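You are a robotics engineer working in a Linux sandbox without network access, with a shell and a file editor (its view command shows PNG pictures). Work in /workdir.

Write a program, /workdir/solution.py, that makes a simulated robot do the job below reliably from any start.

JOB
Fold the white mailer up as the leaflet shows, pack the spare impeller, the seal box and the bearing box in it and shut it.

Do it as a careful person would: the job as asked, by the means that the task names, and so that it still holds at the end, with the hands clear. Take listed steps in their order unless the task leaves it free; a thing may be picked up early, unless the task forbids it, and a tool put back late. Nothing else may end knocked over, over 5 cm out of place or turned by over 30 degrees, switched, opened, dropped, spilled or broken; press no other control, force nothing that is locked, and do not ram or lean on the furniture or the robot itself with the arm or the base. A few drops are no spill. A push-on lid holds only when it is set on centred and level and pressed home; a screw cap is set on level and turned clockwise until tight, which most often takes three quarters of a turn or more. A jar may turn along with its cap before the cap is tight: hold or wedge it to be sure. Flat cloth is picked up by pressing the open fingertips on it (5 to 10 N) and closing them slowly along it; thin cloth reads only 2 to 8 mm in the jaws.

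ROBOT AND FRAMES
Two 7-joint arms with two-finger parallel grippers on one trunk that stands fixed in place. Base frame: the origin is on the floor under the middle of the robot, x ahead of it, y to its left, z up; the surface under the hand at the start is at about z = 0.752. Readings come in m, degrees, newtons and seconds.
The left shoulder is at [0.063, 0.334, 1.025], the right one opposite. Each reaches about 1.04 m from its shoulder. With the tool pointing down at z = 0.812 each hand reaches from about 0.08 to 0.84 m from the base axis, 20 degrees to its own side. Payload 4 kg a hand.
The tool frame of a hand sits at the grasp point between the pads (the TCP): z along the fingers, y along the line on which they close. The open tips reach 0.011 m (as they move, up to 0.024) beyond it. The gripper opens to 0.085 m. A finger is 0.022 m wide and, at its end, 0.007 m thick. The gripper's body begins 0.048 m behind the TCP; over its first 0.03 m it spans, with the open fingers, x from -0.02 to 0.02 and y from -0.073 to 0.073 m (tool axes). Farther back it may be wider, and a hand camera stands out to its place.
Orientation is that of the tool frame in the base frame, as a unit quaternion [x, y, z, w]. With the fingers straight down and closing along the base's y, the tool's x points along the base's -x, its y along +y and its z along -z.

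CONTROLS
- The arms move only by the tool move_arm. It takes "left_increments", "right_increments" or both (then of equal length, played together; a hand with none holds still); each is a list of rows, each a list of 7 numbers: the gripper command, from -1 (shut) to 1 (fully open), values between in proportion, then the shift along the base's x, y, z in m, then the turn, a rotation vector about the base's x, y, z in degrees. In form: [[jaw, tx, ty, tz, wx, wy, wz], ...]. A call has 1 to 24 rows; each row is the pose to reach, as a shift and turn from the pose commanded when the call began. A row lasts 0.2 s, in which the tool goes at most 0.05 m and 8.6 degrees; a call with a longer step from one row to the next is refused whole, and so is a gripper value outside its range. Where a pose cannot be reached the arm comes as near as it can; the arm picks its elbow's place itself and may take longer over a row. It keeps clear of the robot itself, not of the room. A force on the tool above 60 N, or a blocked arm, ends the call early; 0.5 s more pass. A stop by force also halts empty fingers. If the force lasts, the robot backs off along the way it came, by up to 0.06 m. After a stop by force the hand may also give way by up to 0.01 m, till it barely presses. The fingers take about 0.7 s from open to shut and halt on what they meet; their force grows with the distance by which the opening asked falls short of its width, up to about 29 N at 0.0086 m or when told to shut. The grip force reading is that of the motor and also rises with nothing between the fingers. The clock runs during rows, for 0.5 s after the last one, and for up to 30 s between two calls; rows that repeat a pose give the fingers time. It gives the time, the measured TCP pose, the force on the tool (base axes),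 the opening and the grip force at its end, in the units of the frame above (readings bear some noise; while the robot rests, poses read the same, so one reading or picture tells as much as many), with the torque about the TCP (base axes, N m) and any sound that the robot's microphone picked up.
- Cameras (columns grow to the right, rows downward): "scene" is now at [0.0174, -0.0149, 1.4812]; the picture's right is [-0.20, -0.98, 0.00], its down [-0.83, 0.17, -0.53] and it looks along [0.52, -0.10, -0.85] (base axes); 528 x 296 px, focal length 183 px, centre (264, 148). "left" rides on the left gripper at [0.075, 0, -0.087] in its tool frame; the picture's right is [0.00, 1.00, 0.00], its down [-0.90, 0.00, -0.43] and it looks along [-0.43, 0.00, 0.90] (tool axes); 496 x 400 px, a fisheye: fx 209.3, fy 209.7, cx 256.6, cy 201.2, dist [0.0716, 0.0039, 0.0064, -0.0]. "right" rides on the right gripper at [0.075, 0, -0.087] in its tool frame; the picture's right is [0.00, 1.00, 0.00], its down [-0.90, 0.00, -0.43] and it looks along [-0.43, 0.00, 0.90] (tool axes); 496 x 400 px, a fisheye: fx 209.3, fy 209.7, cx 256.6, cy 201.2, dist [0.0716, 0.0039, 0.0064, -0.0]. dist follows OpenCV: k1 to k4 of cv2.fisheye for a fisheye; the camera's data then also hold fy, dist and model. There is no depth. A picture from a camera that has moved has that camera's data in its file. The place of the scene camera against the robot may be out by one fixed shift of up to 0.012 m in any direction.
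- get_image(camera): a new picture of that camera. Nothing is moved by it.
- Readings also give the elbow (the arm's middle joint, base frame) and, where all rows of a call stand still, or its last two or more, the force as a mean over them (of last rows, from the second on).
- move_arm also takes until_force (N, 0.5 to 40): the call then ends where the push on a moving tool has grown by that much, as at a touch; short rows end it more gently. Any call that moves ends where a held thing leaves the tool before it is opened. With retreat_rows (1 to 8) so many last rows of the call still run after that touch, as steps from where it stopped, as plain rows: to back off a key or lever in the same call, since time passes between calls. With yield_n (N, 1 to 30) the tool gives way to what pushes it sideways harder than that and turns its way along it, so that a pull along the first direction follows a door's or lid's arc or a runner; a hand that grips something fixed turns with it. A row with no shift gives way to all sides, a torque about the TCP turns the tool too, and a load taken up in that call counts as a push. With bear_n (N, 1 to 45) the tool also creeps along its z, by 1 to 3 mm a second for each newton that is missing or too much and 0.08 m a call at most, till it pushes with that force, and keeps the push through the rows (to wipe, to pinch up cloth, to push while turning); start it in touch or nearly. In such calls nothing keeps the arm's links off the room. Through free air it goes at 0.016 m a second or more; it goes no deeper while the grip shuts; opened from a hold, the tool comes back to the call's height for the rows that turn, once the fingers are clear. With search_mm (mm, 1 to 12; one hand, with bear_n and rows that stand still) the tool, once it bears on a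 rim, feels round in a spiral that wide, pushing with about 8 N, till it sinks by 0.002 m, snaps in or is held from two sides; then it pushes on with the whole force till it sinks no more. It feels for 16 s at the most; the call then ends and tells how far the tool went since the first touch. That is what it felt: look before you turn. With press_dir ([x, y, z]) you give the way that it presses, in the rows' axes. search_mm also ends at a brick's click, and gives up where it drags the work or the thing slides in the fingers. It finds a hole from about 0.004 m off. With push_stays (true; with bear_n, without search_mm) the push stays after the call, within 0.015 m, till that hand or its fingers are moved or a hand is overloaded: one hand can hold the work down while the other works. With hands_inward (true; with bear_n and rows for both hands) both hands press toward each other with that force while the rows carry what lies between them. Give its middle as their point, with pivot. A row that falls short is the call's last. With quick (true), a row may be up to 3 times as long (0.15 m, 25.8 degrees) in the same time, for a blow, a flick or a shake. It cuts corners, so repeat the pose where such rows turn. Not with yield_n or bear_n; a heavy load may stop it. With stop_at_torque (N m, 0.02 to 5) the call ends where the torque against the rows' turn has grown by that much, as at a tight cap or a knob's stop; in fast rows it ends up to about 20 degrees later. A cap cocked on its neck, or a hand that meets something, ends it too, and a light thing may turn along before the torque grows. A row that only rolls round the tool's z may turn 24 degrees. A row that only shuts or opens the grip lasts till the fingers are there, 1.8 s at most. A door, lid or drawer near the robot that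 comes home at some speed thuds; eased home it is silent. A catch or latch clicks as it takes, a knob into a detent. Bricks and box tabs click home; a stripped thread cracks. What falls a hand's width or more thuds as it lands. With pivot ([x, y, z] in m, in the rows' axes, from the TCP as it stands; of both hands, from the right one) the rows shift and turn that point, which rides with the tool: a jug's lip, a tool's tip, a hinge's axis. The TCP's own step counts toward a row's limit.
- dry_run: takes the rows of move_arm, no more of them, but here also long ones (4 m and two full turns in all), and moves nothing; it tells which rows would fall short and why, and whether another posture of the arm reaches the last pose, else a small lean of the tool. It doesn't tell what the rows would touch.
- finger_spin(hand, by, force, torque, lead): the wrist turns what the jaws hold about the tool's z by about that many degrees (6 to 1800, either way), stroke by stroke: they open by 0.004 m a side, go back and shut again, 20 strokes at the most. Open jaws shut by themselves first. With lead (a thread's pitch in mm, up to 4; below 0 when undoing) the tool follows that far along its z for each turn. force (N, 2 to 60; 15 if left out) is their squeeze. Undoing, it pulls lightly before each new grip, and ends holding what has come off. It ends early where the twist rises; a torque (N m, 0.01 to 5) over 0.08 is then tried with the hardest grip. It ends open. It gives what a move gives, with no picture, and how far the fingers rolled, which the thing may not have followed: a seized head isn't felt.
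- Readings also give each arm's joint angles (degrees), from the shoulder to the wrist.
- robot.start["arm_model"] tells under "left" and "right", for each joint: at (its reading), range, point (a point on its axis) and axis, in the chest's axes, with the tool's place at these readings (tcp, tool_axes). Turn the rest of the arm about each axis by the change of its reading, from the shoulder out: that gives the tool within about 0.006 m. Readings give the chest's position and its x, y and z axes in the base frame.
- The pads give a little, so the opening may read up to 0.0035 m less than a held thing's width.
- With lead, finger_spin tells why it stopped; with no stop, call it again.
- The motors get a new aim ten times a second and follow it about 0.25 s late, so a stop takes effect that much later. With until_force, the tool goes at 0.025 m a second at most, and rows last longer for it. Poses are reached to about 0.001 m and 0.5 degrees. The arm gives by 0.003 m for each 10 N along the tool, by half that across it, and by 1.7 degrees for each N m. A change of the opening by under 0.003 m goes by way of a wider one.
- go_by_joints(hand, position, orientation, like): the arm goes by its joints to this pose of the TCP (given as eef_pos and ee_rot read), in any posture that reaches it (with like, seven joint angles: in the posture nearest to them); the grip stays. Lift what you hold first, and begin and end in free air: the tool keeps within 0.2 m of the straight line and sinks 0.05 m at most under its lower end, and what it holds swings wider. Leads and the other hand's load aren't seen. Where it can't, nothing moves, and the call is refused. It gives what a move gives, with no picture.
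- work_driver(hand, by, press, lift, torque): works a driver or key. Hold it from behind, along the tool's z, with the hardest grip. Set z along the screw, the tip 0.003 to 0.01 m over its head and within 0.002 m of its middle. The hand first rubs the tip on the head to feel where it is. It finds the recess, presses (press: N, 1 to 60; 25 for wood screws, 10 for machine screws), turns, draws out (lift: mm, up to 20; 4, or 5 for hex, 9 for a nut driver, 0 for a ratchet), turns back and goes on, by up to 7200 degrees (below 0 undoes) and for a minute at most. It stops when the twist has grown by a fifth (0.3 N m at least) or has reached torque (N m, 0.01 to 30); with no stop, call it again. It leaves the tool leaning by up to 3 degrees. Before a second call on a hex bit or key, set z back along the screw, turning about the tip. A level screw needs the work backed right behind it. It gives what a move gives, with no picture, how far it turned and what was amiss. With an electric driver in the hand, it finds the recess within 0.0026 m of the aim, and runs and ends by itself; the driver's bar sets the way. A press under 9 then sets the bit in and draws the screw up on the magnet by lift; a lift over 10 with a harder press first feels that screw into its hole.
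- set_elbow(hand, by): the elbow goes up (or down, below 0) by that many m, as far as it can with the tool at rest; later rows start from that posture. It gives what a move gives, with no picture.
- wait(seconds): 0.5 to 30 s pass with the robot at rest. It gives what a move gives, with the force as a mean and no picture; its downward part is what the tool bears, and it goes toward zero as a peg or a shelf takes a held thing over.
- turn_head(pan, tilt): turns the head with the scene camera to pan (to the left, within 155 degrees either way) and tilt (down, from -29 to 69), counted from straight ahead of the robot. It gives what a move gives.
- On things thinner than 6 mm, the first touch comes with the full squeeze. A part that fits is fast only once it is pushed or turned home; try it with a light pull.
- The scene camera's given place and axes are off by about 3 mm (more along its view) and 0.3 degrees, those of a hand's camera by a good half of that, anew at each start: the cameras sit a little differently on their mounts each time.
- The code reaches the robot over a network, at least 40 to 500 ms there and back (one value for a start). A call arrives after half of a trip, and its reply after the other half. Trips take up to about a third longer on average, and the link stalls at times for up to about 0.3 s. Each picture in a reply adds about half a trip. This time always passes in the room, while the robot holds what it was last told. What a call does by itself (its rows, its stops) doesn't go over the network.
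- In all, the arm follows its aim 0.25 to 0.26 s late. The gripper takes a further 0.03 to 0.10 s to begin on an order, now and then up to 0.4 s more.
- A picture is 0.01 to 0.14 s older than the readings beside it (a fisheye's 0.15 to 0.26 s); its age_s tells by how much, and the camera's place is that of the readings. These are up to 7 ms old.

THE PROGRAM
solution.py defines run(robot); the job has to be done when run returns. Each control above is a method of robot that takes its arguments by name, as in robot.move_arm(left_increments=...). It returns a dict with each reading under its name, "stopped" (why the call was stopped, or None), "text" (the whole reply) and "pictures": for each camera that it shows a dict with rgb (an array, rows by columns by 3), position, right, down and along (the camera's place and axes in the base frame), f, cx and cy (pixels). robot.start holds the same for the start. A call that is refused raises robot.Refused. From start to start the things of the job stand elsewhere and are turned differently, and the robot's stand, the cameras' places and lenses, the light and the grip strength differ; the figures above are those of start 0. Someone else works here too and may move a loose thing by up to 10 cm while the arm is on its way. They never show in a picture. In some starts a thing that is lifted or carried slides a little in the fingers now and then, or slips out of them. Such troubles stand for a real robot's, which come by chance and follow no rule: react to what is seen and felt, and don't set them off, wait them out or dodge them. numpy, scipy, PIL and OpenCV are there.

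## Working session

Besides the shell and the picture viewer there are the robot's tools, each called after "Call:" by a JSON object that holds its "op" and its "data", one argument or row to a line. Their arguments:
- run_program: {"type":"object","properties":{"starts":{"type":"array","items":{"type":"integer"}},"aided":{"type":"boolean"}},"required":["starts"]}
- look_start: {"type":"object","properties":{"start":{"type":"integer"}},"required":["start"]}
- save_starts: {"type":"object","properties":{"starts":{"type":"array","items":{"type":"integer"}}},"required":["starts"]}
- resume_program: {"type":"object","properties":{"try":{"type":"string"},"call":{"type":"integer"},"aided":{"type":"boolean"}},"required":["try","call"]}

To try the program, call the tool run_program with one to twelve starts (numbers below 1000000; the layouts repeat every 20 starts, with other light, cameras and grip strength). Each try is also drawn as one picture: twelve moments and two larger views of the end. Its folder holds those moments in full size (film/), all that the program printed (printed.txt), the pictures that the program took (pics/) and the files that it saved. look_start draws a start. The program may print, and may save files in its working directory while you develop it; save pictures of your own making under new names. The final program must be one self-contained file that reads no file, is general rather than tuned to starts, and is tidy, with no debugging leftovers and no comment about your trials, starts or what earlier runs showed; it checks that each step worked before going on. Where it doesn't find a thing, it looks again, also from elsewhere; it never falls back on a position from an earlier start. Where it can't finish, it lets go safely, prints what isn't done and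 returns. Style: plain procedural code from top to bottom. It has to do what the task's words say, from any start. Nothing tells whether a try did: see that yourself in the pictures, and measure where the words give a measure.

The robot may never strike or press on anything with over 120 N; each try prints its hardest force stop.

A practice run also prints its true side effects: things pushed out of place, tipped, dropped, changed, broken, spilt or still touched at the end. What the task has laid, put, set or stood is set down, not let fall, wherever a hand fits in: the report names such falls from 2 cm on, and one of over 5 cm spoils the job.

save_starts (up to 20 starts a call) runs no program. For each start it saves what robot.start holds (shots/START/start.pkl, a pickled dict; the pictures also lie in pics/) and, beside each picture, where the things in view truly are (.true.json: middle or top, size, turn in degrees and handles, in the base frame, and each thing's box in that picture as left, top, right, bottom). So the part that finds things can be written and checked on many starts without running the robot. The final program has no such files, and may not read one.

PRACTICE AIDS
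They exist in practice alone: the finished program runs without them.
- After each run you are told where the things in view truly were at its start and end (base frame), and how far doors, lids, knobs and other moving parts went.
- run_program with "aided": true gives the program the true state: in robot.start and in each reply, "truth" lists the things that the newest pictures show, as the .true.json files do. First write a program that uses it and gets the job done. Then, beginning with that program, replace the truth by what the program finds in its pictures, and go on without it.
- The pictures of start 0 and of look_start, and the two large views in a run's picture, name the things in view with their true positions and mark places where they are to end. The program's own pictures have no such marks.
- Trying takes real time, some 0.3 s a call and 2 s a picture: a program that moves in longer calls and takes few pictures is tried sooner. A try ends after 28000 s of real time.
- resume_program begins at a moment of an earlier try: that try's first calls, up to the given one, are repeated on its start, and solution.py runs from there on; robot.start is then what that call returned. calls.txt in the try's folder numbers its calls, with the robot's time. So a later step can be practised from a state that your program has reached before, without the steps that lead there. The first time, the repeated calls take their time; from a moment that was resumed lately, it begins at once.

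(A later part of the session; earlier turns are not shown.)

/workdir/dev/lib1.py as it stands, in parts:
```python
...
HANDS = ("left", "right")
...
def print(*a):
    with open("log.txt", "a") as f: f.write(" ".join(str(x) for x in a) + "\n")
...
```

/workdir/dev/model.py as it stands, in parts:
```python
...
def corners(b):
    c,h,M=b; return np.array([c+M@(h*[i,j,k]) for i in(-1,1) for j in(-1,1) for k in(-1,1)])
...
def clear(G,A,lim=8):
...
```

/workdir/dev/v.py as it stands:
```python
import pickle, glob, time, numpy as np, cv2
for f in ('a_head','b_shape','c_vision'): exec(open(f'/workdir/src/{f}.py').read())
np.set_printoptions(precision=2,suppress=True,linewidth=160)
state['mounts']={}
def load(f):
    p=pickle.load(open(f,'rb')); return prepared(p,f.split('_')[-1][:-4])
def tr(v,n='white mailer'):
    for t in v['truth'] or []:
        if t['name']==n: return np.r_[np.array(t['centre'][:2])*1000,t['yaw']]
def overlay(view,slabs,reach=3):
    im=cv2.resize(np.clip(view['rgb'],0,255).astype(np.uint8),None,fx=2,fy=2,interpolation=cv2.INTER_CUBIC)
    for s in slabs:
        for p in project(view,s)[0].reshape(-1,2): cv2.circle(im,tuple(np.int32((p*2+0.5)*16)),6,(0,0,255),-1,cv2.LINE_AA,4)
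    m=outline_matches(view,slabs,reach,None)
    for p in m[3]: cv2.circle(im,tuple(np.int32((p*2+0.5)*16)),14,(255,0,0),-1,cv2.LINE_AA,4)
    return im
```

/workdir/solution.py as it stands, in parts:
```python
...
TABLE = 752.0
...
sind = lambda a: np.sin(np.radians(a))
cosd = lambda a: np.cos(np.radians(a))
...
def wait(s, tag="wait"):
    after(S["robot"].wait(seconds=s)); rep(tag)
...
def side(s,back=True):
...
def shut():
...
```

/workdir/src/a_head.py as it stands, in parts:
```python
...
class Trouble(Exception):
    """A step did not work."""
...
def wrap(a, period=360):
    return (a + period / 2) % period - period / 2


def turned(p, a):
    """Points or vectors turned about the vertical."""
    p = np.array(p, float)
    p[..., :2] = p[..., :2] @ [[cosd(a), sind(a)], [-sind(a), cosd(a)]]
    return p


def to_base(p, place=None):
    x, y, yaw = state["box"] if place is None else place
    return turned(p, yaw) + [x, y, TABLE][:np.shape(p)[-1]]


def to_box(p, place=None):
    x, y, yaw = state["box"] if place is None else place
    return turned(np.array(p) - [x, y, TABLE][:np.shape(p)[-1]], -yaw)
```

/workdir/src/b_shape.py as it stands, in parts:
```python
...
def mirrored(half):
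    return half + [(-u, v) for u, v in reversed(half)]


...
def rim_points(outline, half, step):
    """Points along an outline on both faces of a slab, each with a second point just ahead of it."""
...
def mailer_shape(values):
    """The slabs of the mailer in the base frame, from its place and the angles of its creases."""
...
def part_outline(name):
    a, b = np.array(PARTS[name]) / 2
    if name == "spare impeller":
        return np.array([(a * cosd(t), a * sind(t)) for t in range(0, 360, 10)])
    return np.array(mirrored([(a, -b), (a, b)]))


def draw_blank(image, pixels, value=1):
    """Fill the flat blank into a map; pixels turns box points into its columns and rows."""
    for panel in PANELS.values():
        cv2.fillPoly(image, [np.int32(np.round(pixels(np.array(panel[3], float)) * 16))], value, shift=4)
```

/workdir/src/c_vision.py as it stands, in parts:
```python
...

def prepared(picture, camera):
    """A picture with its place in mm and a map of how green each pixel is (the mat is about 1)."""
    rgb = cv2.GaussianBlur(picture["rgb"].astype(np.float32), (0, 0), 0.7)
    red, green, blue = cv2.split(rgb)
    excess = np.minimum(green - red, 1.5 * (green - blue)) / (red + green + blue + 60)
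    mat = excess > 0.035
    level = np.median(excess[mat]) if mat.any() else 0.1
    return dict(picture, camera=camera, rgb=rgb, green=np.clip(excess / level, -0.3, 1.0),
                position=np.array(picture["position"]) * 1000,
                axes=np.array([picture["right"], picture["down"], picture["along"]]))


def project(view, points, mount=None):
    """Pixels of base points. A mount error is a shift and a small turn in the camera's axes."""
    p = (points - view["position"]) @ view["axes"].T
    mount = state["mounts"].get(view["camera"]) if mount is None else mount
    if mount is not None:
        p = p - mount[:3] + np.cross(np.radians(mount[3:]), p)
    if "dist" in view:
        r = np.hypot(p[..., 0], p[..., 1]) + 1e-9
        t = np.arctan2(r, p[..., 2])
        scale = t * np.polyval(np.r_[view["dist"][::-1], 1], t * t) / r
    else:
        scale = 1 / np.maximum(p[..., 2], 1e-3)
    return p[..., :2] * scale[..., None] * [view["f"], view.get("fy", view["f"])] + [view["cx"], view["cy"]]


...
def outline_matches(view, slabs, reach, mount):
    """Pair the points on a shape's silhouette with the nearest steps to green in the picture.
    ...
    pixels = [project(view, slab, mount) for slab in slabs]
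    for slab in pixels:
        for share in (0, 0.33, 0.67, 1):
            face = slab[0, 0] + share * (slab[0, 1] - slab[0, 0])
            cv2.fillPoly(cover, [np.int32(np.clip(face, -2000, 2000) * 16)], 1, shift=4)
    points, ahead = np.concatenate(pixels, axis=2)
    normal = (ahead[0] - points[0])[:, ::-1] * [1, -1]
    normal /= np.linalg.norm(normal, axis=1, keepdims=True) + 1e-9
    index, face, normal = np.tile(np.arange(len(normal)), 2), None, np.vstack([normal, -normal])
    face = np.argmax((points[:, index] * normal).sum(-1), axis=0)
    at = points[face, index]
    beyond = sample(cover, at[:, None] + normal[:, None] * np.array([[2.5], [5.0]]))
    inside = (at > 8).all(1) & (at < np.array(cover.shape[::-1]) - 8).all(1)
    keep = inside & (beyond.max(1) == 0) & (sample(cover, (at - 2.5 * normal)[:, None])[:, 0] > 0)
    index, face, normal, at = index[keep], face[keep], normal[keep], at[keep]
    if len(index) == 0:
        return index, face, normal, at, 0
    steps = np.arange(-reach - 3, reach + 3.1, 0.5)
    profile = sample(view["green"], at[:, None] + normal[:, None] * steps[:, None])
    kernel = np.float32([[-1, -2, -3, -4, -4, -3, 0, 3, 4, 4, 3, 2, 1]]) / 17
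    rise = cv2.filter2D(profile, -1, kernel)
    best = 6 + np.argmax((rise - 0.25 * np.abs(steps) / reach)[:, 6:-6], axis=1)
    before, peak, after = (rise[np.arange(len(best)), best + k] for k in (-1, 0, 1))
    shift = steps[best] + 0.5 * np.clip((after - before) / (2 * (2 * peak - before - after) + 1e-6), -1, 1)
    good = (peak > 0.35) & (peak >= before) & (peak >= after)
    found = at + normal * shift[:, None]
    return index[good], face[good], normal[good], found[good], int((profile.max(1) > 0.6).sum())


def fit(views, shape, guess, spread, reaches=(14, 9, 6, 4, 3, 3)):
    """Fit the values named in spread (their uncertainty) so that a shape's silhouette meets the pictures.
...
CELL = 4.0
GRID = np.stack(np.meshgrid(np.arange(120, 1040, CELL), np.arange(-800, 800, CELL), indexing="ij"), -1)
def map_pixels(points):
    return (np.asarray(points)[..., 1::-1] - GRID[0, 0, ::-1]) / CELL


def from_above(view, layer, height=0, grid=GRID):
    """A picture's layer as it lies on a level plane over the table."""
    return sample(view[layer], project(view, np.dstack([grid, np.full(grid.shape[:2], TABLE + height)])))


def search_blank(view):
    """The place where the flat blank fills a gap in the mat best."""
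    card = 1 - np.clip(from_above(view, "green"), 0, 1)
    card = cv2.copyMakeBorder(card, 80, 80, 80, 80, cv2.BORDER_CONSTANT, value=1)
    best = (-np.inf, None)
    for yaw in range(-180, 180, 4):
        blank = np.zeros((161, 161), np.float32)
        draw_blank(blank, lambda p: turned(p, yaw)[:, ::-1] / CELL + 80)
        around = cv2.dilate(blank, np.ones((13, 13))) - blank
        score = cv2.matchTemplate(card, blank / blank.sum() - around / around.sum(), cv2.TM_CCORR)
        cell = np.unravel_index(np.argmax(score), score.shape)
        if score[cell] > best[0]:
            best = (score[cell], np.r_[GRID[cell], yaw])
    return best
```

View /tmp/m.png

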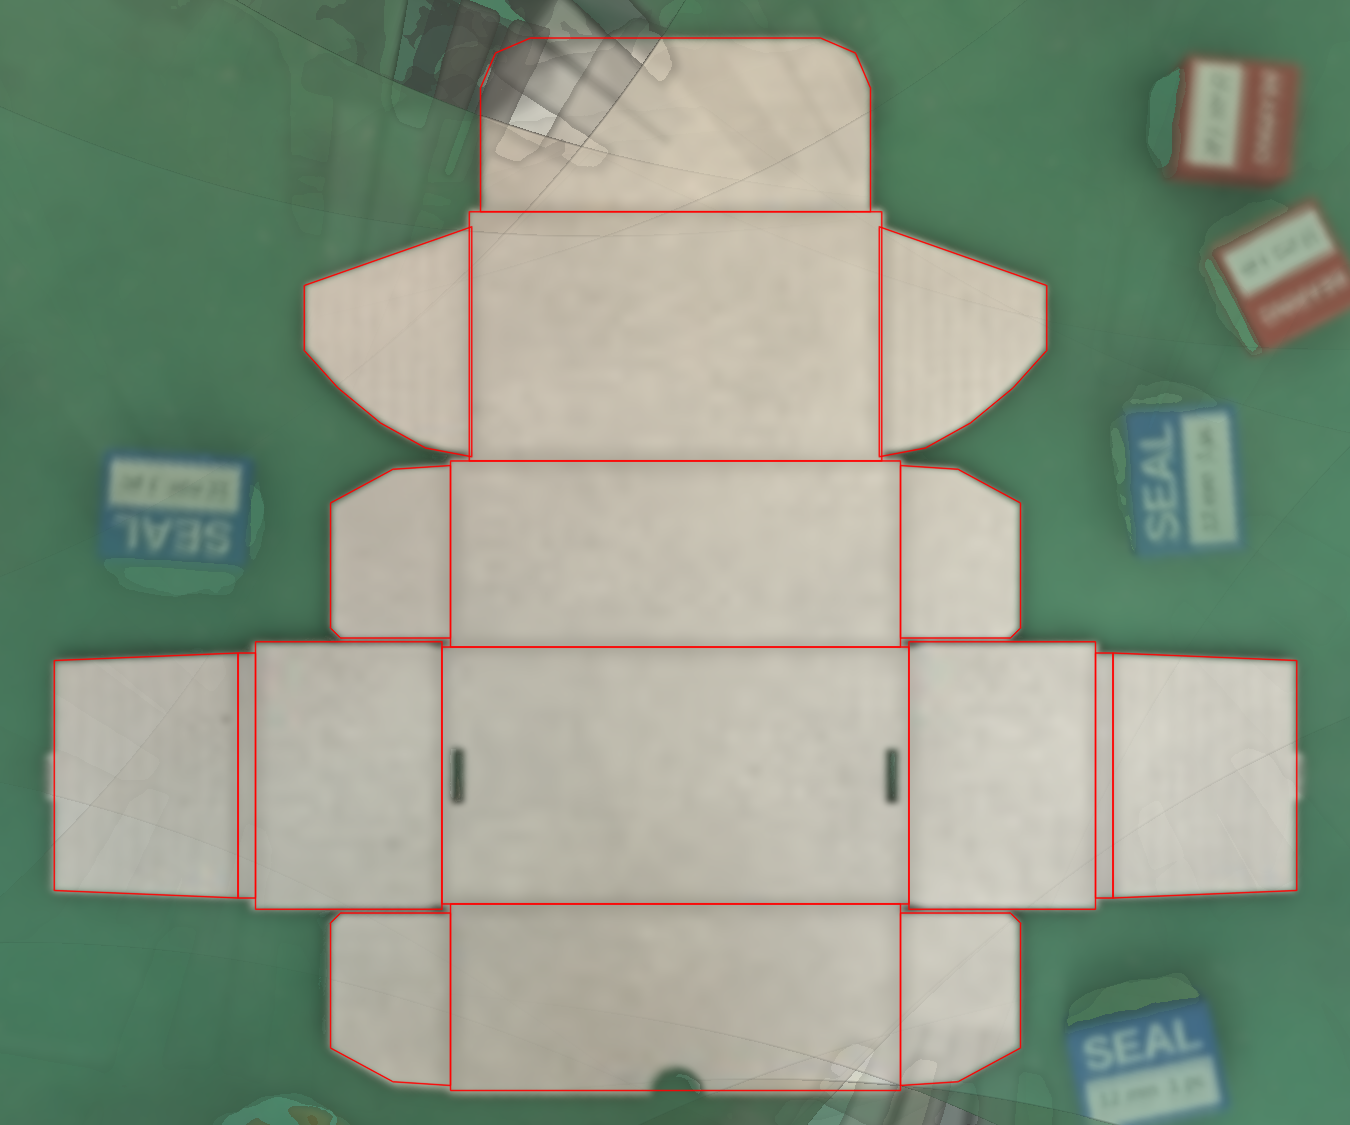

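```bash
cd /workdir && cat > /tmp/c.py <<'EOF'
import sys; sys.path.insert(0,'/workdir/dev')
from v import *
V=[load(f) for f in sorted(glob.glob(f'/workdir/runs/039_start8/00[1-7]*.pkl'))]
r,c,sh=fit([V[4]],mailer_shape,dict(x=500,y=117,yaw=-143),dict(x=30,y=30,yaw=10))
im=overlay(V[4],mailer_shape(r)); g=cv2.resize(np.uint8((V[4]['green']+0.3)*190),None,fx=2,fy=2)
cv2.imwrite('/tmp/m.png',np.hstack([im[:560,350:],np.dstack([g]*3)[:560,350:]])[...,::-1])
m=outline_matches(V[4],mailer_shape(r),3,None); print(len(m[0]),m[4],c)
EOF
python3 /tmp/c.py
```

```text
213 348 213
```

View /tmp/m.png

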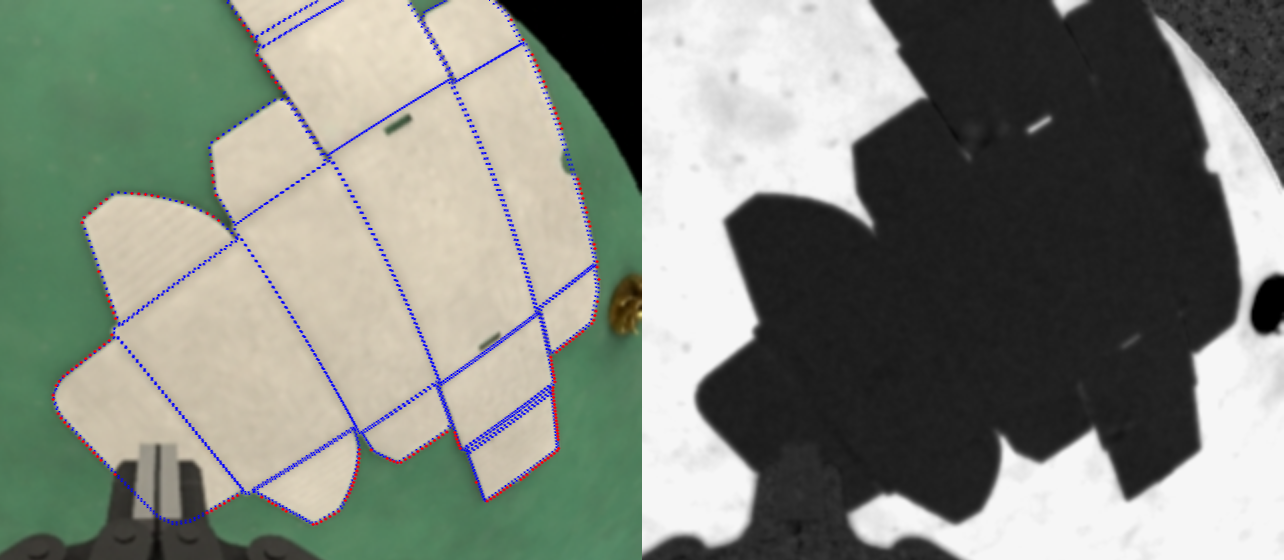

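```bash
cd /workdir && python3 - <<'EOF'
s=open('src/c_vision.py').read()
s=s.replace("""    best = 6 + np.argmax((rise - 0.25 * np.abs(steps) / reach)[:, 6:-6], axis=1)
""","""    crest = (rise > 0.35) & (rise >= cv2.dilate(rise, np.ones((1, 3))))
    best = 6 + np.argmax((crest * (rise + 1 - 0.4 * np.abs(steps) / reach))[:, 6:-6], axis=1)
""")
s=s.replace("""    good = (peak > 0.35) & (peak >= before) & (peak >= after)
""","""    good = crest[np.arange(len(best)), best]
""")
s=s.replace("index, face, normal = np.tile(np.arange(len(normal)), 2), None, np.vstack([normal, -normal])","index, normal = np.tile(np.arange(len(normal)), 2), np.vstack([normal, -normal])")
s+='''def part_colour(view, name):
    """How much each pixel has a part's own colour, from 0 to 1."""
    red, green, blue = cv2.split(view["rgb"])
    total = red + green + blue + 30
    if name == "bearing box":
        strength = (red - 1.7 * green) / total / 0.10
    elif name == "seal box":
        strength = (blue - 1.45 * green) / total / 0.08
    else:
        strength = np.minimum(np.minimum(red, green) - 1.7 * blue, 2 * np.minimum(red - green, 1.9 * green - red))
        strength = strength / total / 0.07
    return np.clip(strength, 0, 1)


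def disc(radius):
    n = int(np.ceil(radius))
    return np.float32(np.hypot(*np.mgrid[-n:n + 1, -n:n + 1]) <= radius)


def search_part(views, name, allowed):
    """The most likely place of a part among the allowed map cells, and how clear it is there."""
    inner, outer = disc(26 / CELL), disc(56 / CELL)
    ring = outer - np.pad(disc(40 / CELL), 4)
    scores = []
    for view in views:
        colour = from_above(dict(view, colour=part_colour(view, name)), "colour", 10)
        scores.append(cv2.filter2D(colour, -1, inner / inner.sum()) - 1.5 * cv2.filter2D(colour, -1, ring / ring.sum()))
    score = np.sort(scores, axis=0)[-2:].mean(0) * allowed
    cell = np.unravel_index(np.argmax(score), score.shape)
    return score[cell], GRID[cell]


def measure_part(view, name, near):
    """The place of a part from its outline in a close picture, or None."""
    colour = part_colour(view, name)
    view = dict(view, green=1 - cv2.morphologyEx(colour, cv2.MORPH_CLOSE, disc(3).astype(np.uint8)))
    rim = rim_points(part_outline(name), PART_HEIGHT / 2, 2.5)

    def shape(values):
        return [to_base(rim + [0, 0, PART_HEIGHT / 2], (values["x"], values["y"], values["yaw"]))]

    tries = [fit([view], shape, dict(x=near[0], y=near[1], yaw=yaw), dict(x=15, y=15, yaw=20), (12, 7, 4, 3))
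             for yaw in ((0,) if name == "spare impeller" else range(0, 180, 30))]
    values, count, share = max(tries, key=lambda result: result[1])
    return np.array([values["x"], values["y"], values["yaw"]]), count, share


'''
open('src/c_vision.py','w').write(s)
EOF
cat > /tmp/c.py <<'EOF'
import sys; sys.path.insert(0,'/workdir/dev')
from v import *
rows=[]
for s in (6,8,10,17):
    V=[load(f) for f in sorted(glob.glob(f'/workdir/runs/039_start{s}/0*.pkl'))]
    T=[tr(v) for v in V if tr(v) is not None][0]
    sc,p=search_blank(V[0]); state['mounts']={}
    g=dict(zip(('x','y','yaw'),p)); sp=dict(x=30,y=30,yaw=10)
    sp.update({(h,k):1.5 if k<3 else 0.2 for h in HANDS for k in range(6)})
    t=time.time(); r,c,sh=fit(V[1:7],mailer_shape,g,sp); print(s,'cal',np.array([r['x'],r['y'],r['yaw']])-T,c,round(sh,2),round(time.time()-t,2),round(r['bleed'],2),*[np.array([r[h,k] for k in range(6)]) for h in HANDS])
    state['mounts']={h:np.array([r[h,k] for k in range(6)]) for h in HANDS}
    print('    ',*[np.array([r['x'],r['y'],r['yaw']])-T for r in [fit([v],mailer_shape,g,dict(x=30,y=30,yaw=10))[0] for v in V[1:7]]])
    row=[]
    for n,v in zip(PARTS,V[7:]):
        T=tr(v,n); sc,p=search_part(V[:3],n,GRID[...,0]<800); sc2,p2=search_part([v],n,np.linalg.norm(GRID-p,axis=-1)<130)
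        t=time.time(); q,c,sh=measure_part(v,n,p2); print('  ',n,round(sc,2),p-T[:2],round(sc2,2),p2-T[:2],q[:2]-T[:2],round(wrap(q[2]-T[2],180 if n=='seal box' else 90),1),c,round(sh,2),round(time.time()-t,2))
        row+=[np.uint8(v['rgb'][140:260,190:320]),np.dstack([np.uint8(part_colour(v,n)*255)[140:260,190:320]]*3)]
    rows.append(np.hstack(row))
cv2.imwrite('/tmp/m.png',cv2.resize(np.vstack(rows),None,fx=1.6,fy=1.6)[...,::-1])
EOF
python3 /tmp/c.py
```

```text
6 cal [-0.24  0.19  0.4 ] 2055 0.98 0.51 0.39 [ 0.56  0.55  0.97  0.13 -0.21 -0.02] [ 0.94  0.03 -2.12 -0.03  0.11  0.05]
     [-0.87  0.28  0.41] [-0.72 -0.    0.36] [0.11 0.17 0.41] [-0.01  0.07  0.35] [-0.18  0.39  0.47] [-0.32  0.11  0.41]
   spare impeller 0.82 [-3. -3.] 0.94 [-3.  1.] [0.88 0.31] 15.2 28 0.39 0.01
   seal box 0.17 [-12.  20.] 0.28 [ 4. -4.] [0.23 1.57] -0.6 76 0.97 0.05
   bearing box 0.43 [-4. -1.] 0.51 [ 0. -1.] [0.01 0.8 ] -0.2 69 0.96 0.05
8 cal [-0.48 -0.66  0.04] 1869 0.99 0.47 0.49 [ 0.48  1.41  4.53  0.12  0.12 -0.2 ] [ 1.75 -1.38 -1.08  0.12 -0.13  0.09]
     [-0.78 -0.48  0.03] [-0.59 -1.02  0.02] [-0.19 -0.52  0.06] [-0.55 -0.9   0.07] [-0.18 -0.34  0.08] [-0.91 -1.24  0.05]
   spare impeller 0.84 [-4.  1.] 0.96 [-4.  1.] [0.75 0.03] 18.6 28 0.39 0.01
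   seal box 0.15 [-2. 13.] 0.29 [-2. -3.] [-0.72 -0.2 ] -0.1 74 0.95 0.05
   bearing box 0.55 [-5.  6.] 0.48 [-5. -2.] [-0.56 -1.04] -0.4 71 0.99 0.05
10 cal [0.11 0.04 0.35] 2165 0.98 0.5 0.27 [ 1.65  0.96  2.62  0.03 -0.11 -0.1 ] [ 1.01 -0.   -0.95 -0.12 -0.12  0.  ]
     [-0.06 -0.24  0.37] [0.13 0.31 0.31] [ 0.27 -0.1   0.36] [0.09 0.54 0.32] [ 0.19 -0.21  0.37] [0.03 0.55 0.33]
   spare impeller 0.7 [-1. -3.] 0.94 [-5.  1.] [0.51 0.94] -32.4 28 0.39 0.01
   seal box 0.22 [ 4. 11.] 0.3 [ 4. -5.] [-0.23  1.74] -0.5 75 0.96 0.05
   bearing box 0.53 [-5. 13.] 0.43 [-1.  1.] [-0.15  2.06] 0.3 63 0.88 0.05
17 cal [ 0.95 -0.21  0.58] 1771 0.97 0.49 0.26 [ 1.66 -2.17  0.01 -0.05 -0.05 -0.  ] [ 0.22  0.38 -0.48  0.22 -0.17  0.  ]
     [1.11 0.23 0.56] [ 0.4  -0.38  0.59] [ 0.9  -0.15  0.56] [ 1.2  -0.46  0.56] [0.88 0.06 0.57] [ 1.05 -0.56  0.6 ]
   spare impeller 0.73 [-4. -5.] 0.85 [-4.  3.] [-7.48  3.89] -39.8 19 0.26 0.01
   seal box 0.28 [-7. 10.] 0.32 [-3.  6.] [0.93 0.79] 0.1 69 0.88 0.05
   bearing box 0.56 [-8.  6.] 0.45 [-4. -2.] [ 1.75 -0.6 ] 0.4 71 0.99 0.06
```

View /tmp/m.png

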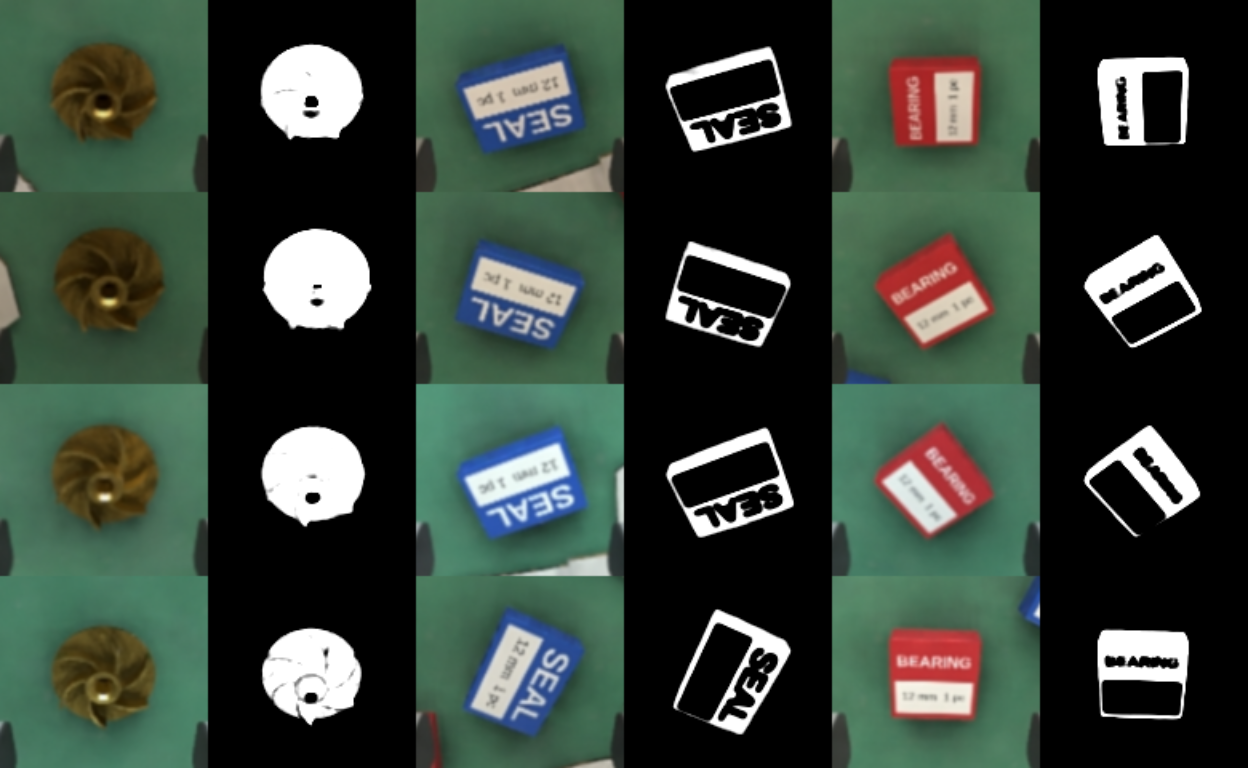

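```bash
cd /workdir && cat > /tmp/c.py <<'EOF'
import sys; sys.path.insert(0,'/workdir/dev')
from v import *
import json
out=[]
for s in range(20):
    st=pickle.load(open(f'/workdir/shots/{s}/start.pkl','rb'))
    T=json.load(open(glob.glob(f'/workdir/shots/{s}/pics/*scene*.true.json')[0]))['things']
    m=[t for t in T if t['name']=='white mailer']
    if not m: continue
    pl=(m[0]['centre'][0]*1000,m[0]['centre'][1]*1000,m[0]['yaw']); line='%2d'%s
    for c,p in st['pictures'].items():
        v=prepared(p,c); g=to_base(np.stack(np.meshgrid(np.arange(-80,80,4.),np.arange(-100,100,4.)),-1),pl)
        o=from_above(v,'rgb',2,g).reshape(-1,3); o=o[o.sum(1)>0.8*np.percentile(o.sum(1),90)]; card=np.median(o,0)
        mat=np.median(v['rgb'][v['green']>0.6],0); r,gr,b=mat
        line+=' | %s mat %3d %.2f %.2f ex %.3f/%.3f  card %3d %.2f %.2f'%(c[0],gr,r/gr,b/gr,(gr-r)/(mat.sum()+60),1.5*(gr-b)/(mat.sum()+60),card[1],card[0]/card[1]/(r/gr),card[2]/card[1]/(b/gr))
    print(line)
EOF
python3 /tmp/c.py
```

```text
 0 | s mat 116 0.60 0.84 ex 0.136/0.082  card 184 1.67 1.21 | r mat 106 0.60 0.84 ex 0.132/0.081  card 170 1.68 1.21 | l mat  91 0.60 0.82 ex 0.131/0.087  card 143 1.69 1.22
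 1 | s mat 102 0.60 0.81 ex 0.134/0.093  card 160 1.69 1.22 | r mat 140 0.61 0.83 ex 0.136/0.089  card 212 1.66 1.21 | l mat 128 0.62 0.81 ex 0.131/0.100  card 197 1.67 1.21
 2 | s mat 108 0.62 0.79 ex 0.130/0.108  card 166 1.68 1.22 | r mat 116 0.63 0.80 ex 0.125/0.103  card 181 1.64 1.21 | l mat 124 0.62 0.79 ex 0.131/0.108  card 190 1.63 1.21
 3 | s mat 120 0.65 0.75 ex 0.121/0.127  card 189 1.65 1.22 | r mat 109 0.64 0.76 ex 0.123/0.122  card 166 1.68 1.23 | l mat 143 0.62 0.77 ex 0.134/0.123  card 216 1.66 1.22
 4 | s mat 113 0.57 0.81 ex 0.146/0.098  card 175 1.70 1.22 | r mat 141 0.60 0.82 ex 0.141/0.095  card 214 1.66 1.21 | l mat 111 0.59 0.81 ex 0.141/0.097  card 173 1.68 1.22
 5 | s mat 105 0.66 0.71 ex 0.118/0.150  card 166 1.65 1.23 | r mat 100 0.61 0.73 ex 0.133/0.137  card 148 1.69 1.23 | l mat 109 0.62 0.71 ex 0.131/0.150  card 171 1.69 1.24
 6 | s mat 118 0.63 0.75 ex 0.127/0.131  card 185 1.68 1.23 | r mat 106 0.65 0.73 ex 0.120/0.139  card 157 1.67 1.23 | l mat 128 0.64 0.75 ex 0.125/0.133  card 192 1.65 1.22
 7 | s mat 157 0.62 0.80 ex 0.135/0.107  card 243 1.65 1.21 | r mat 140 0.65 0.76 ex 0.124/0.128  card 215 1.63 1.21 | l mat 126 0.65 0.76 ex 0.119/0.125  card 194 1.63 1.22
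 8 | s mat 101 0.70 0.68 ex 0.100/0.162  card 159 1.64 1.23 | r mat 115 0.64 0.73 ex 0.125/0.139  card 181 1.65 1.22 | l mat  85 0.64 0.71 ex 0.118/0.143  card 136 1.67 1.23
 9 | s mat 126 0.58 0.79 ex 0.147/0.111  card 199 1.69 1.22 | r mat 132 0.62 0.77 ex 0.132/0.120  card 202 1.66 1.22 | l mat 127 0.63 0.76 ex 0.131/0.127  card 195 1.65 1.22
10 | s mat 103 0.62 0.78 ex 0.129/0.111  card 164 1.67 1.22 | r mat 143 0.58 0.81 ex 0.152/0.104  card 224 1.66 1.21 | l mat 119 0.61 0.78 ex 0.134/0.113  card 186 1.66 1.21
11 | s mat 114 0.62 0.80 ex 0.129/0.100  card 175 1.67 1.21 | r mat 132 0.60 0.83 ex 0.137/0.089  card 207 1.67 1.21 | l mat 129 0.60 0.82 ex 0.139/0.094  card 202 1.68 1.21
12 | s mat 108 0.59 0.79 ex 0.138/0.106  card 167 1.66 1.21 | r mat 137 0.65 0.77 ex 0.123/0.122  card 212 1.62 1.21 | l mat 124 0.60 0.80 ex 0.139/0.107  card 190 1.65 1.21
13 | s mat 110 0.60 0.78 ex 0.137/0.114  card 175 1.71 1.23 | r mat 132 0.59 0.79 ex 0.144/0.112  card 208 1.68 1.22 | l mat 139 0.60 0.79 ex 0.142/0.111  card 211 1.67 1.22
14 | s mat 115 0.63 0.81 ex 0.126/0.096  card 183 1.65 1.21 | r mat 112 0.63 0.80 ex 0.124/0.104  card 180 1.67 1.21 | l mat 116 0.63 0.80 ex 0.125/0.102  card 184 1.66 1.21
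15 | s mat 121 0.58 0.83 ex 0.143/0.089  card 188 1.68 1.21 | r mat 124 0.60 0.83 ex 0.139/0.090  card 196 1.65 1.21 | l mat 131 0.61 0.82 ex 0.133/0.092  card 201 1.65 1.21
16 | s mat 114 0.60 0.75 ex 0.140/0.128  card 176 1.70 1.23 | r mat 127 0.62 0.74 ex 0.133/0.138  card 195 1.68 1.23 | l mat 124 0.59 0.77 ex 0.144/0.121  card 192 1.70 1.23
17 | s mat 117 0.61 0.78 ex 0.136/0.116  card 180 1.66 1.21 | r mat 119 0.61 0.77 ex 0.135/0.122  card 183 1.67 1.22 | l mat 135 0.56 0.79 ex 0.157/0.112  card 204 1.69 1.22
18 | s mat 106 0.60 0.80 ex 0.134/0.103  card 169 1.68 1.22 | r mat 106 0.61 0.81 ex 0.129/0.094  card 163 1.66 1.21 | l mat 110 0.62 0.79 ex 0.127/0.109  card 173 1.67 1.22
19 | s mat 111 0.62 0.82 ex 0.129/0.092  card 173 1.67 1.21 | r mat 113 0.61 0.82 ex 0.130/0.089  card 171 1.65 1.21 | l mat  96 0.61 0.81 ex 0.127/0.095  card 148 1.67 1.22
```

```bash
cd /workdir/src && python3 - <<'EOF'
s=open('c_vision.py').read()
a=s.index("def prepared"); b=s.index("def project")
s=s[:a]+'''def greenness(rgb):
    red, green, blue = cv2.split(rgb)
    return np.minimum(green - red, 2 * (green - blue)) / (red + green + blue + 60) / 0.12


def prepared(picture, camera):
    """A picture balanced on the green mat, with its place in mm and a map that is 1 on the mat."""
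    rgb = cv2.GaussianBlur(picture["rgb"].astype(np.float32), (0, 0), 0.7)
    mat = greenness(rgb) > 0.4
    if mat.any():
        rgb *= np.float32([66, 110, 90]) / np.median(rgb[mat], axis=0)
    return dict(picture, camera=camera, rgb=rgb, green=np.clip(greenness(rgb), -0.3, 1.0),
                position=np.array(picture["position"]) * 1000,
                axes=np.array([picture["right"], picture["down"], picture["along"]]))


def see(camera):
    return prepared(state["robot"].get_image(camera=camera)["pictures"][camera], camera)


'''+s[b:]
a=s.index("def search_blank"); b=s.index("def disc")
s=s[:a]+'''def search_mailer(view, folds, yaws):
    """The place where the mailer, folded as given, fills a gap in the mat best."""
    card = 1 - np.clip(from_above(view, "green"), 0, 1)
    card = cv2.copyMakeBorder(card, 100, 100, 100, 100, cv2.BORDER_CONSTANT, value=1)
    x, y, _ = state["box"]
    eye = view["position"]
    best = (-np.inf, None)
    for yaw in yaws:
        shadow = np.zeros((201, 201), np.float32)
        for slab in mailer_shape({**folds, "x": x, "y": y, "yaw": yaw}):
            ray = slab[0, 0] - eye
            flat = eye + ray * (TABLE - eye[2]) / ray[:, 2:]
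            cv2.fillPoly(shadow, [np.int32((flat[:, 1::-1] - [y, x]) / CELL * 16 + 1600)], 1, shift=4)
        around = cv2.dilate(shadow, np.ones((13, 13))) - shadow
        score = cv2.matchTemplate(card, shadow / shadow.sum() - around / around.sum(), cv2.TM_CCORR)
        cell = np.unravel_index(np.argmax(score), score.shape)
        if score[cell] > best[0]:
            best = (score[cell], np.r_[GRID[cell], yaw])
    return best[1]


def measure_mat(views):
    """The mat's front edge and its right and left edges."""
    green = np.max([from_above(view, "green") for view in views], axis=0) > 0.6
    green = cv2.morphologyEx(green.astype(np.uint8), cv2.MORPH_OPEN, np.ones((5, 5)))
    rows = np.flatnonzero(green.sum(1) * CELL > 450)
    if len(rows) < 50:
        raise Trouble("the table is not in view")
    columns = np.flatnonzero(green[rows[0]:rows[0] + 80].mean(0) > 0.4)
    return GRID[rows[0], 0, 0], GRID[0, columns[0], 1], GRID[0, columns[-1], 1]


def part_colour(view, name):
    """How much each pixel has a part's own colour, from 0 to 1."""
    red, green, blue = cv2.split(view["rgb"])
    if name == "bearing box":
        strength = red - 1.2 * green - 2 * np.maximum(0, green - blue)
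    elif name == "seal box":
        strength = blue - 1.15 * green
    else:
        strength = np.minimum(np.minimum(red, green) - 1.5 * blue, 3 * np.minimum(red - 0.95 * green, 1.9 * green - red))
    return np.clip(strength / (red + green + blue + 30) / 0.08, 0, 1)


'''+s[b:]
a=s.index("def measure_part")
s=s[:a]+'''def measure_part(view, name, near):
    """The place of a part from its outline in a close picture, or None."""
    half = 2.0 if name == "spare impeller" else PART_HEIGHT / 2
    rim = rim_points(part_outline(name), half, 2.5) + [0, 0, half]

    def shape(values):
        return [to_base(rim, (values["x"], values["y"], values["yaw"]))]

    colour = cv2.morphologyEx(part_colour(view, name), cv2.MORPH_CLOSE, disc(12).astype(np.uint8))
    for ground in (view["green"], 1 - colour):
        tries = [fit([dict(view, green=ground)], shape, dict(x=near[0], y=near[1], yaw=yaw),
                     dict(x=15, y=15, yaw=20), (12, 7, 4, 3))
                 for yaw in ((0,) if name == "spare impeller" else range(0, 180, 30))]
        values, count, _ = max(tries, key=lambda result: result[1])
        if count > 0.6 * rim.shape[2]:
            return np.array([values["x"], values["y"], values["yaw"]])
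    return None


'''
open('c_vision.py','w').write(s)
EOF
cat > d_motion.py <<'EOF'
# ---------------------------------------------------------------- moving
# A hand's pose is [fingertips x, y, z, lean toward x, toward y, roll, opening] in the base frame.

UPRIGHT = Rotation.from_quat([0, 1, 0, 0])
DOWN = (0, 0, -1)


def hands_of(s):
    """The hand on side s and the other one."""
    return ("right", "left")[::s]


def tip_length(gap):
    """How far the fingertips reach beyond the TCP at an opening."""
    return (np.sqrt(57.1 ** 2 - (gap / 2 - 5) ** 2) - 43) * 0.94 + 11


def attitude(q):
    lean = Rotation.from_rotvec([-q[4], q[3], 0], degrees=True)
    return lean * Rotation.from_euler("z", q[5], degrees=True) * UPRIGHT


def tcp(q):
    return q[:3] - attitude(q).apply([0, 0, tip_length(q[6])])


def as_pose(tips, rotation, gap, near_roll):
    up = -rotation.apply([0, 0, 1])
    lean = up[:2] / (np.hypot(*up[:2]) + 1e-9) * np.degrees(np.arccos(min(up[2], 1)))
    leaning = Rotation.from_rotvec([-lean[1], lean[0], 0], degrees=True)
    roll = (leaning.inv() * rotation * UPRIGHT.inv()).as_rotvec(degrees=True)[2]
    return np.r_[tips, lean, near_roll + wrap(roll - near_roll), gap]


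def direction(d):
    return turned(d, state["box"][2]) / np.linalg.norm(d)


def pose(point, lean=(0, 0), roll=0, gap=0, against=None, place=None):
    """The fingertips at a point of the box frame; at roll 0 the jaws close along u, camera in front.

    With against, the corner of the tips that leads in that direction is level with the point.
    """
    yaw = (state["box"] if place is None else place)[2]
    q = np.r_[to_base(point, place), turned(lean, yaw), roll + yaw + 90, gap]
    if against is not None:
        n = turned(against, yaw) / np.linalg.norm(against)
        local = np.abs(attitude(q).inv().apply(n))
        q[:3] -= n * (11 * local[0] + (7 + gap / 2) * local[1])
    return q


def on_panel(point, normal, lean, roll=0):
    """The shut fingertips pushing a panel along its normal, at a point of its middle plane."""
    normal = np.array(normal)
    return pose(np.array(point) - HALF * normal, lean, roll, against=normal)


def swung(q, pivot, axis, angle):
    """A pose carried round an axis of the box frame."""
    turn = Rotation.from_rotvec(direction(axis) * angle, degrees=True)
    centre = to_base(pivot)
    return as_pose(centre + turn.apply(q[:3] - centre), turn * attitude(q), q[6], q[5])


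def shifted(hand, by, gap=None):
    q = state[hand].copy()
    q[:3] += turned(by, state["box"][2])
    q[6] = q[6] if gap is None else gap
    return q


def opening(hand):
    return state["reading"][hand + "_finger_gap"] * 1000


def force(hand):
    return turned(state["reading"][hand + "_ft_force"], -state["box"][2])


def measured(hand, gap):
    reading = state["reading"]
    rotation = Rotation.from_quat(reading[hand + "_ee_rot"])
    tips = np.array(reading[hand + "_eef_pos"]) * 1000 + rotation.apply([0, 0, tip_length(gap)])
    return as_pose(tips, rotation, gap, state[hand][5] if hand in state else 0)


def tips_at(hand):
    return to_box(measured(hand, np.clip(opening(hand), 0, 85))[:3])


def between(a, b, step, turn):
    """Rows from the poses a to the poses b, none longer than step and turn."""
    def fits(rows):
        return all(np.linalg.norm(tcp(p) - tcp(q)) <= 49 and np.degrees((attitude(p) * attitude(q).inv()).magnitude()) <= turn
                   for path in rows.values() for p, q in zip(path, path[1:]))

    n = max(max((np.linalg.norm(b[h][:3] - a[h][:3]) + 0.4 * np.linalg.norm(b[h][3:5] - a[h][3:5])) / step,
                np.linalg.norm(b[h][3:6] - a[h][3:6]) / turn, 1) for h in b)
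    n = int(np.ceil(n - 1e-6))
    while not fits({h: np.linspace(a[h], b[h], n + 1) for h in b}):
        n += 1
    return [{h: a[h] + (b[h] - a[h]) * k / n for h in b} for k in range(1, n + 1)]


def send(rows, options):
    """One call of move_arm. Gives the reason for a stop, or None."""
    increments = {
        hand + "_increments": [
            np.r_[np.clip(row[hand][6] / 42.5 - 1, -1, 1), (tcp(row[hand]) - tcp(state[hand])) / 1000,
                  (attitude(row[hand]) * attitude(state[hand]).inv()).as_rotvec(degrees=True)].tolist()
            for row in rows] for hand in rows[0]}
    reply = state["reading"] = state["robot"].move_arm(**increments, **options)
    state["clicks"] += "heard: click" in reply["text"]
    stopped = reply["stopped"]
    for hand, q in rows[-1].items():
        if stopped:
            q = rows[stopped_row(stopped, len(rows)) - 1][hand]
        state[hand] = q
        here = measured(hand, q[6])
        off = np.linalg.norm(here[:3] - q[:3])
        if stopped or "bear_n" in options or off > 25:
            state[hand] = here
            state["adrift"].add(hand)
            if not stopped and "bear_n" not in options:
                stopped = f"the {hand} hand fell {off:.0f} mm short"
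        elif hand in state["adrift"] and np.linalg.norm(force(hand)) < 3 and q[2] > TABLE + 15:
            state[hand] = here if off > 1.5 else q
            state["adrift"].discard(hand)
    return stopped


def stopped_row(text, count):
    words = text.replace(":", " ").split()
    number = words[words.index("row") + 1] if "row" in words[:-1] else ""
    return min(int(number), count) if number.isdigit() else count


def move(left=None, right=None, step=45, turn=8.4, hold=0, carrying=False, **options):
    """Take one or both hands through their poses, in step with each other.

    Gives False where a touch that was asked for ended the move.
    """
    goals = {hand: np.atleast_2d(goal) for hand, goal in zip(HANDS, (left, right)) if goal is not None}
    rows = [{hand: state[hand] for hand in goals}]
    for k in range(max(len(goal) for goal in goals.values())):
        rows += between(rows[-1], {hand: goal[min(k, len(goal) - 1)] for hand, goal in goals.items()}, step, turn)
    rows = rows[1:] + rows[-1:] * hold
    for _ in range(60):
        if not rows:
            return True
        stopped = send(rows[:24], options)
        if not stopped:
            rows = rows[24:]
        elif "left the tool" in stopped and not carrying:
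            row = stopped_row(stopped, len(rows[:24]))
            rows = between(state, rows[row - 1], step, turn) + rows[row:]
        elif "until_force" in options and "left the tool" not in stopped:
            return False
        else:
            raise Trouble(stopped)
    raise Trouble("a move kept stopping")


def move_one(hand, goal, **options):
    return move(**{hand: goal}, **options)


def move_pair(s, near=None, far=None, **options):
    """Move the hand on side s (near) and the other one (far)."""
    return move(**dict(zip(hands_of(s), (near, far))), **options)


def settle_arm(hand, q):
    """Go to a pose in free air by the joints, with the elbow up and out."""
    roll = 145 - q[5] if hand == "left" else 145 + q[5]
    q = np.r_[tcp(q) + attitude(q).apply([0, 0, tip_length(state[hand][6])]), q[3:6], state[hand][6]]
    try:
        state["reading"] = state["robot"].go_by_joints(
            hand=hand, position=(tcp(q) / 1000).tolist(), orientation=attitude(q).as_quat().tolist(),
            like=[-10, 30, -50, 88, 22, 76, float(np.clip(roll, -170, 170))])
        state[hand] = q
        state["adrift"].discard(hand)
    except state["robot"].Refused:
        move_one(hand, q)


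def pause(seconds):
    state["reading"] = state["robot"].wait(seconds=seconds)


def landing(point, lean, roll=0, gap=0):
    """An eased descent onto a point."""
    return [pose(np.add(point, (0, 0, rise)), lean, roll, gap, DOWN) for rise in (45, 22, 9, 3, 0)]


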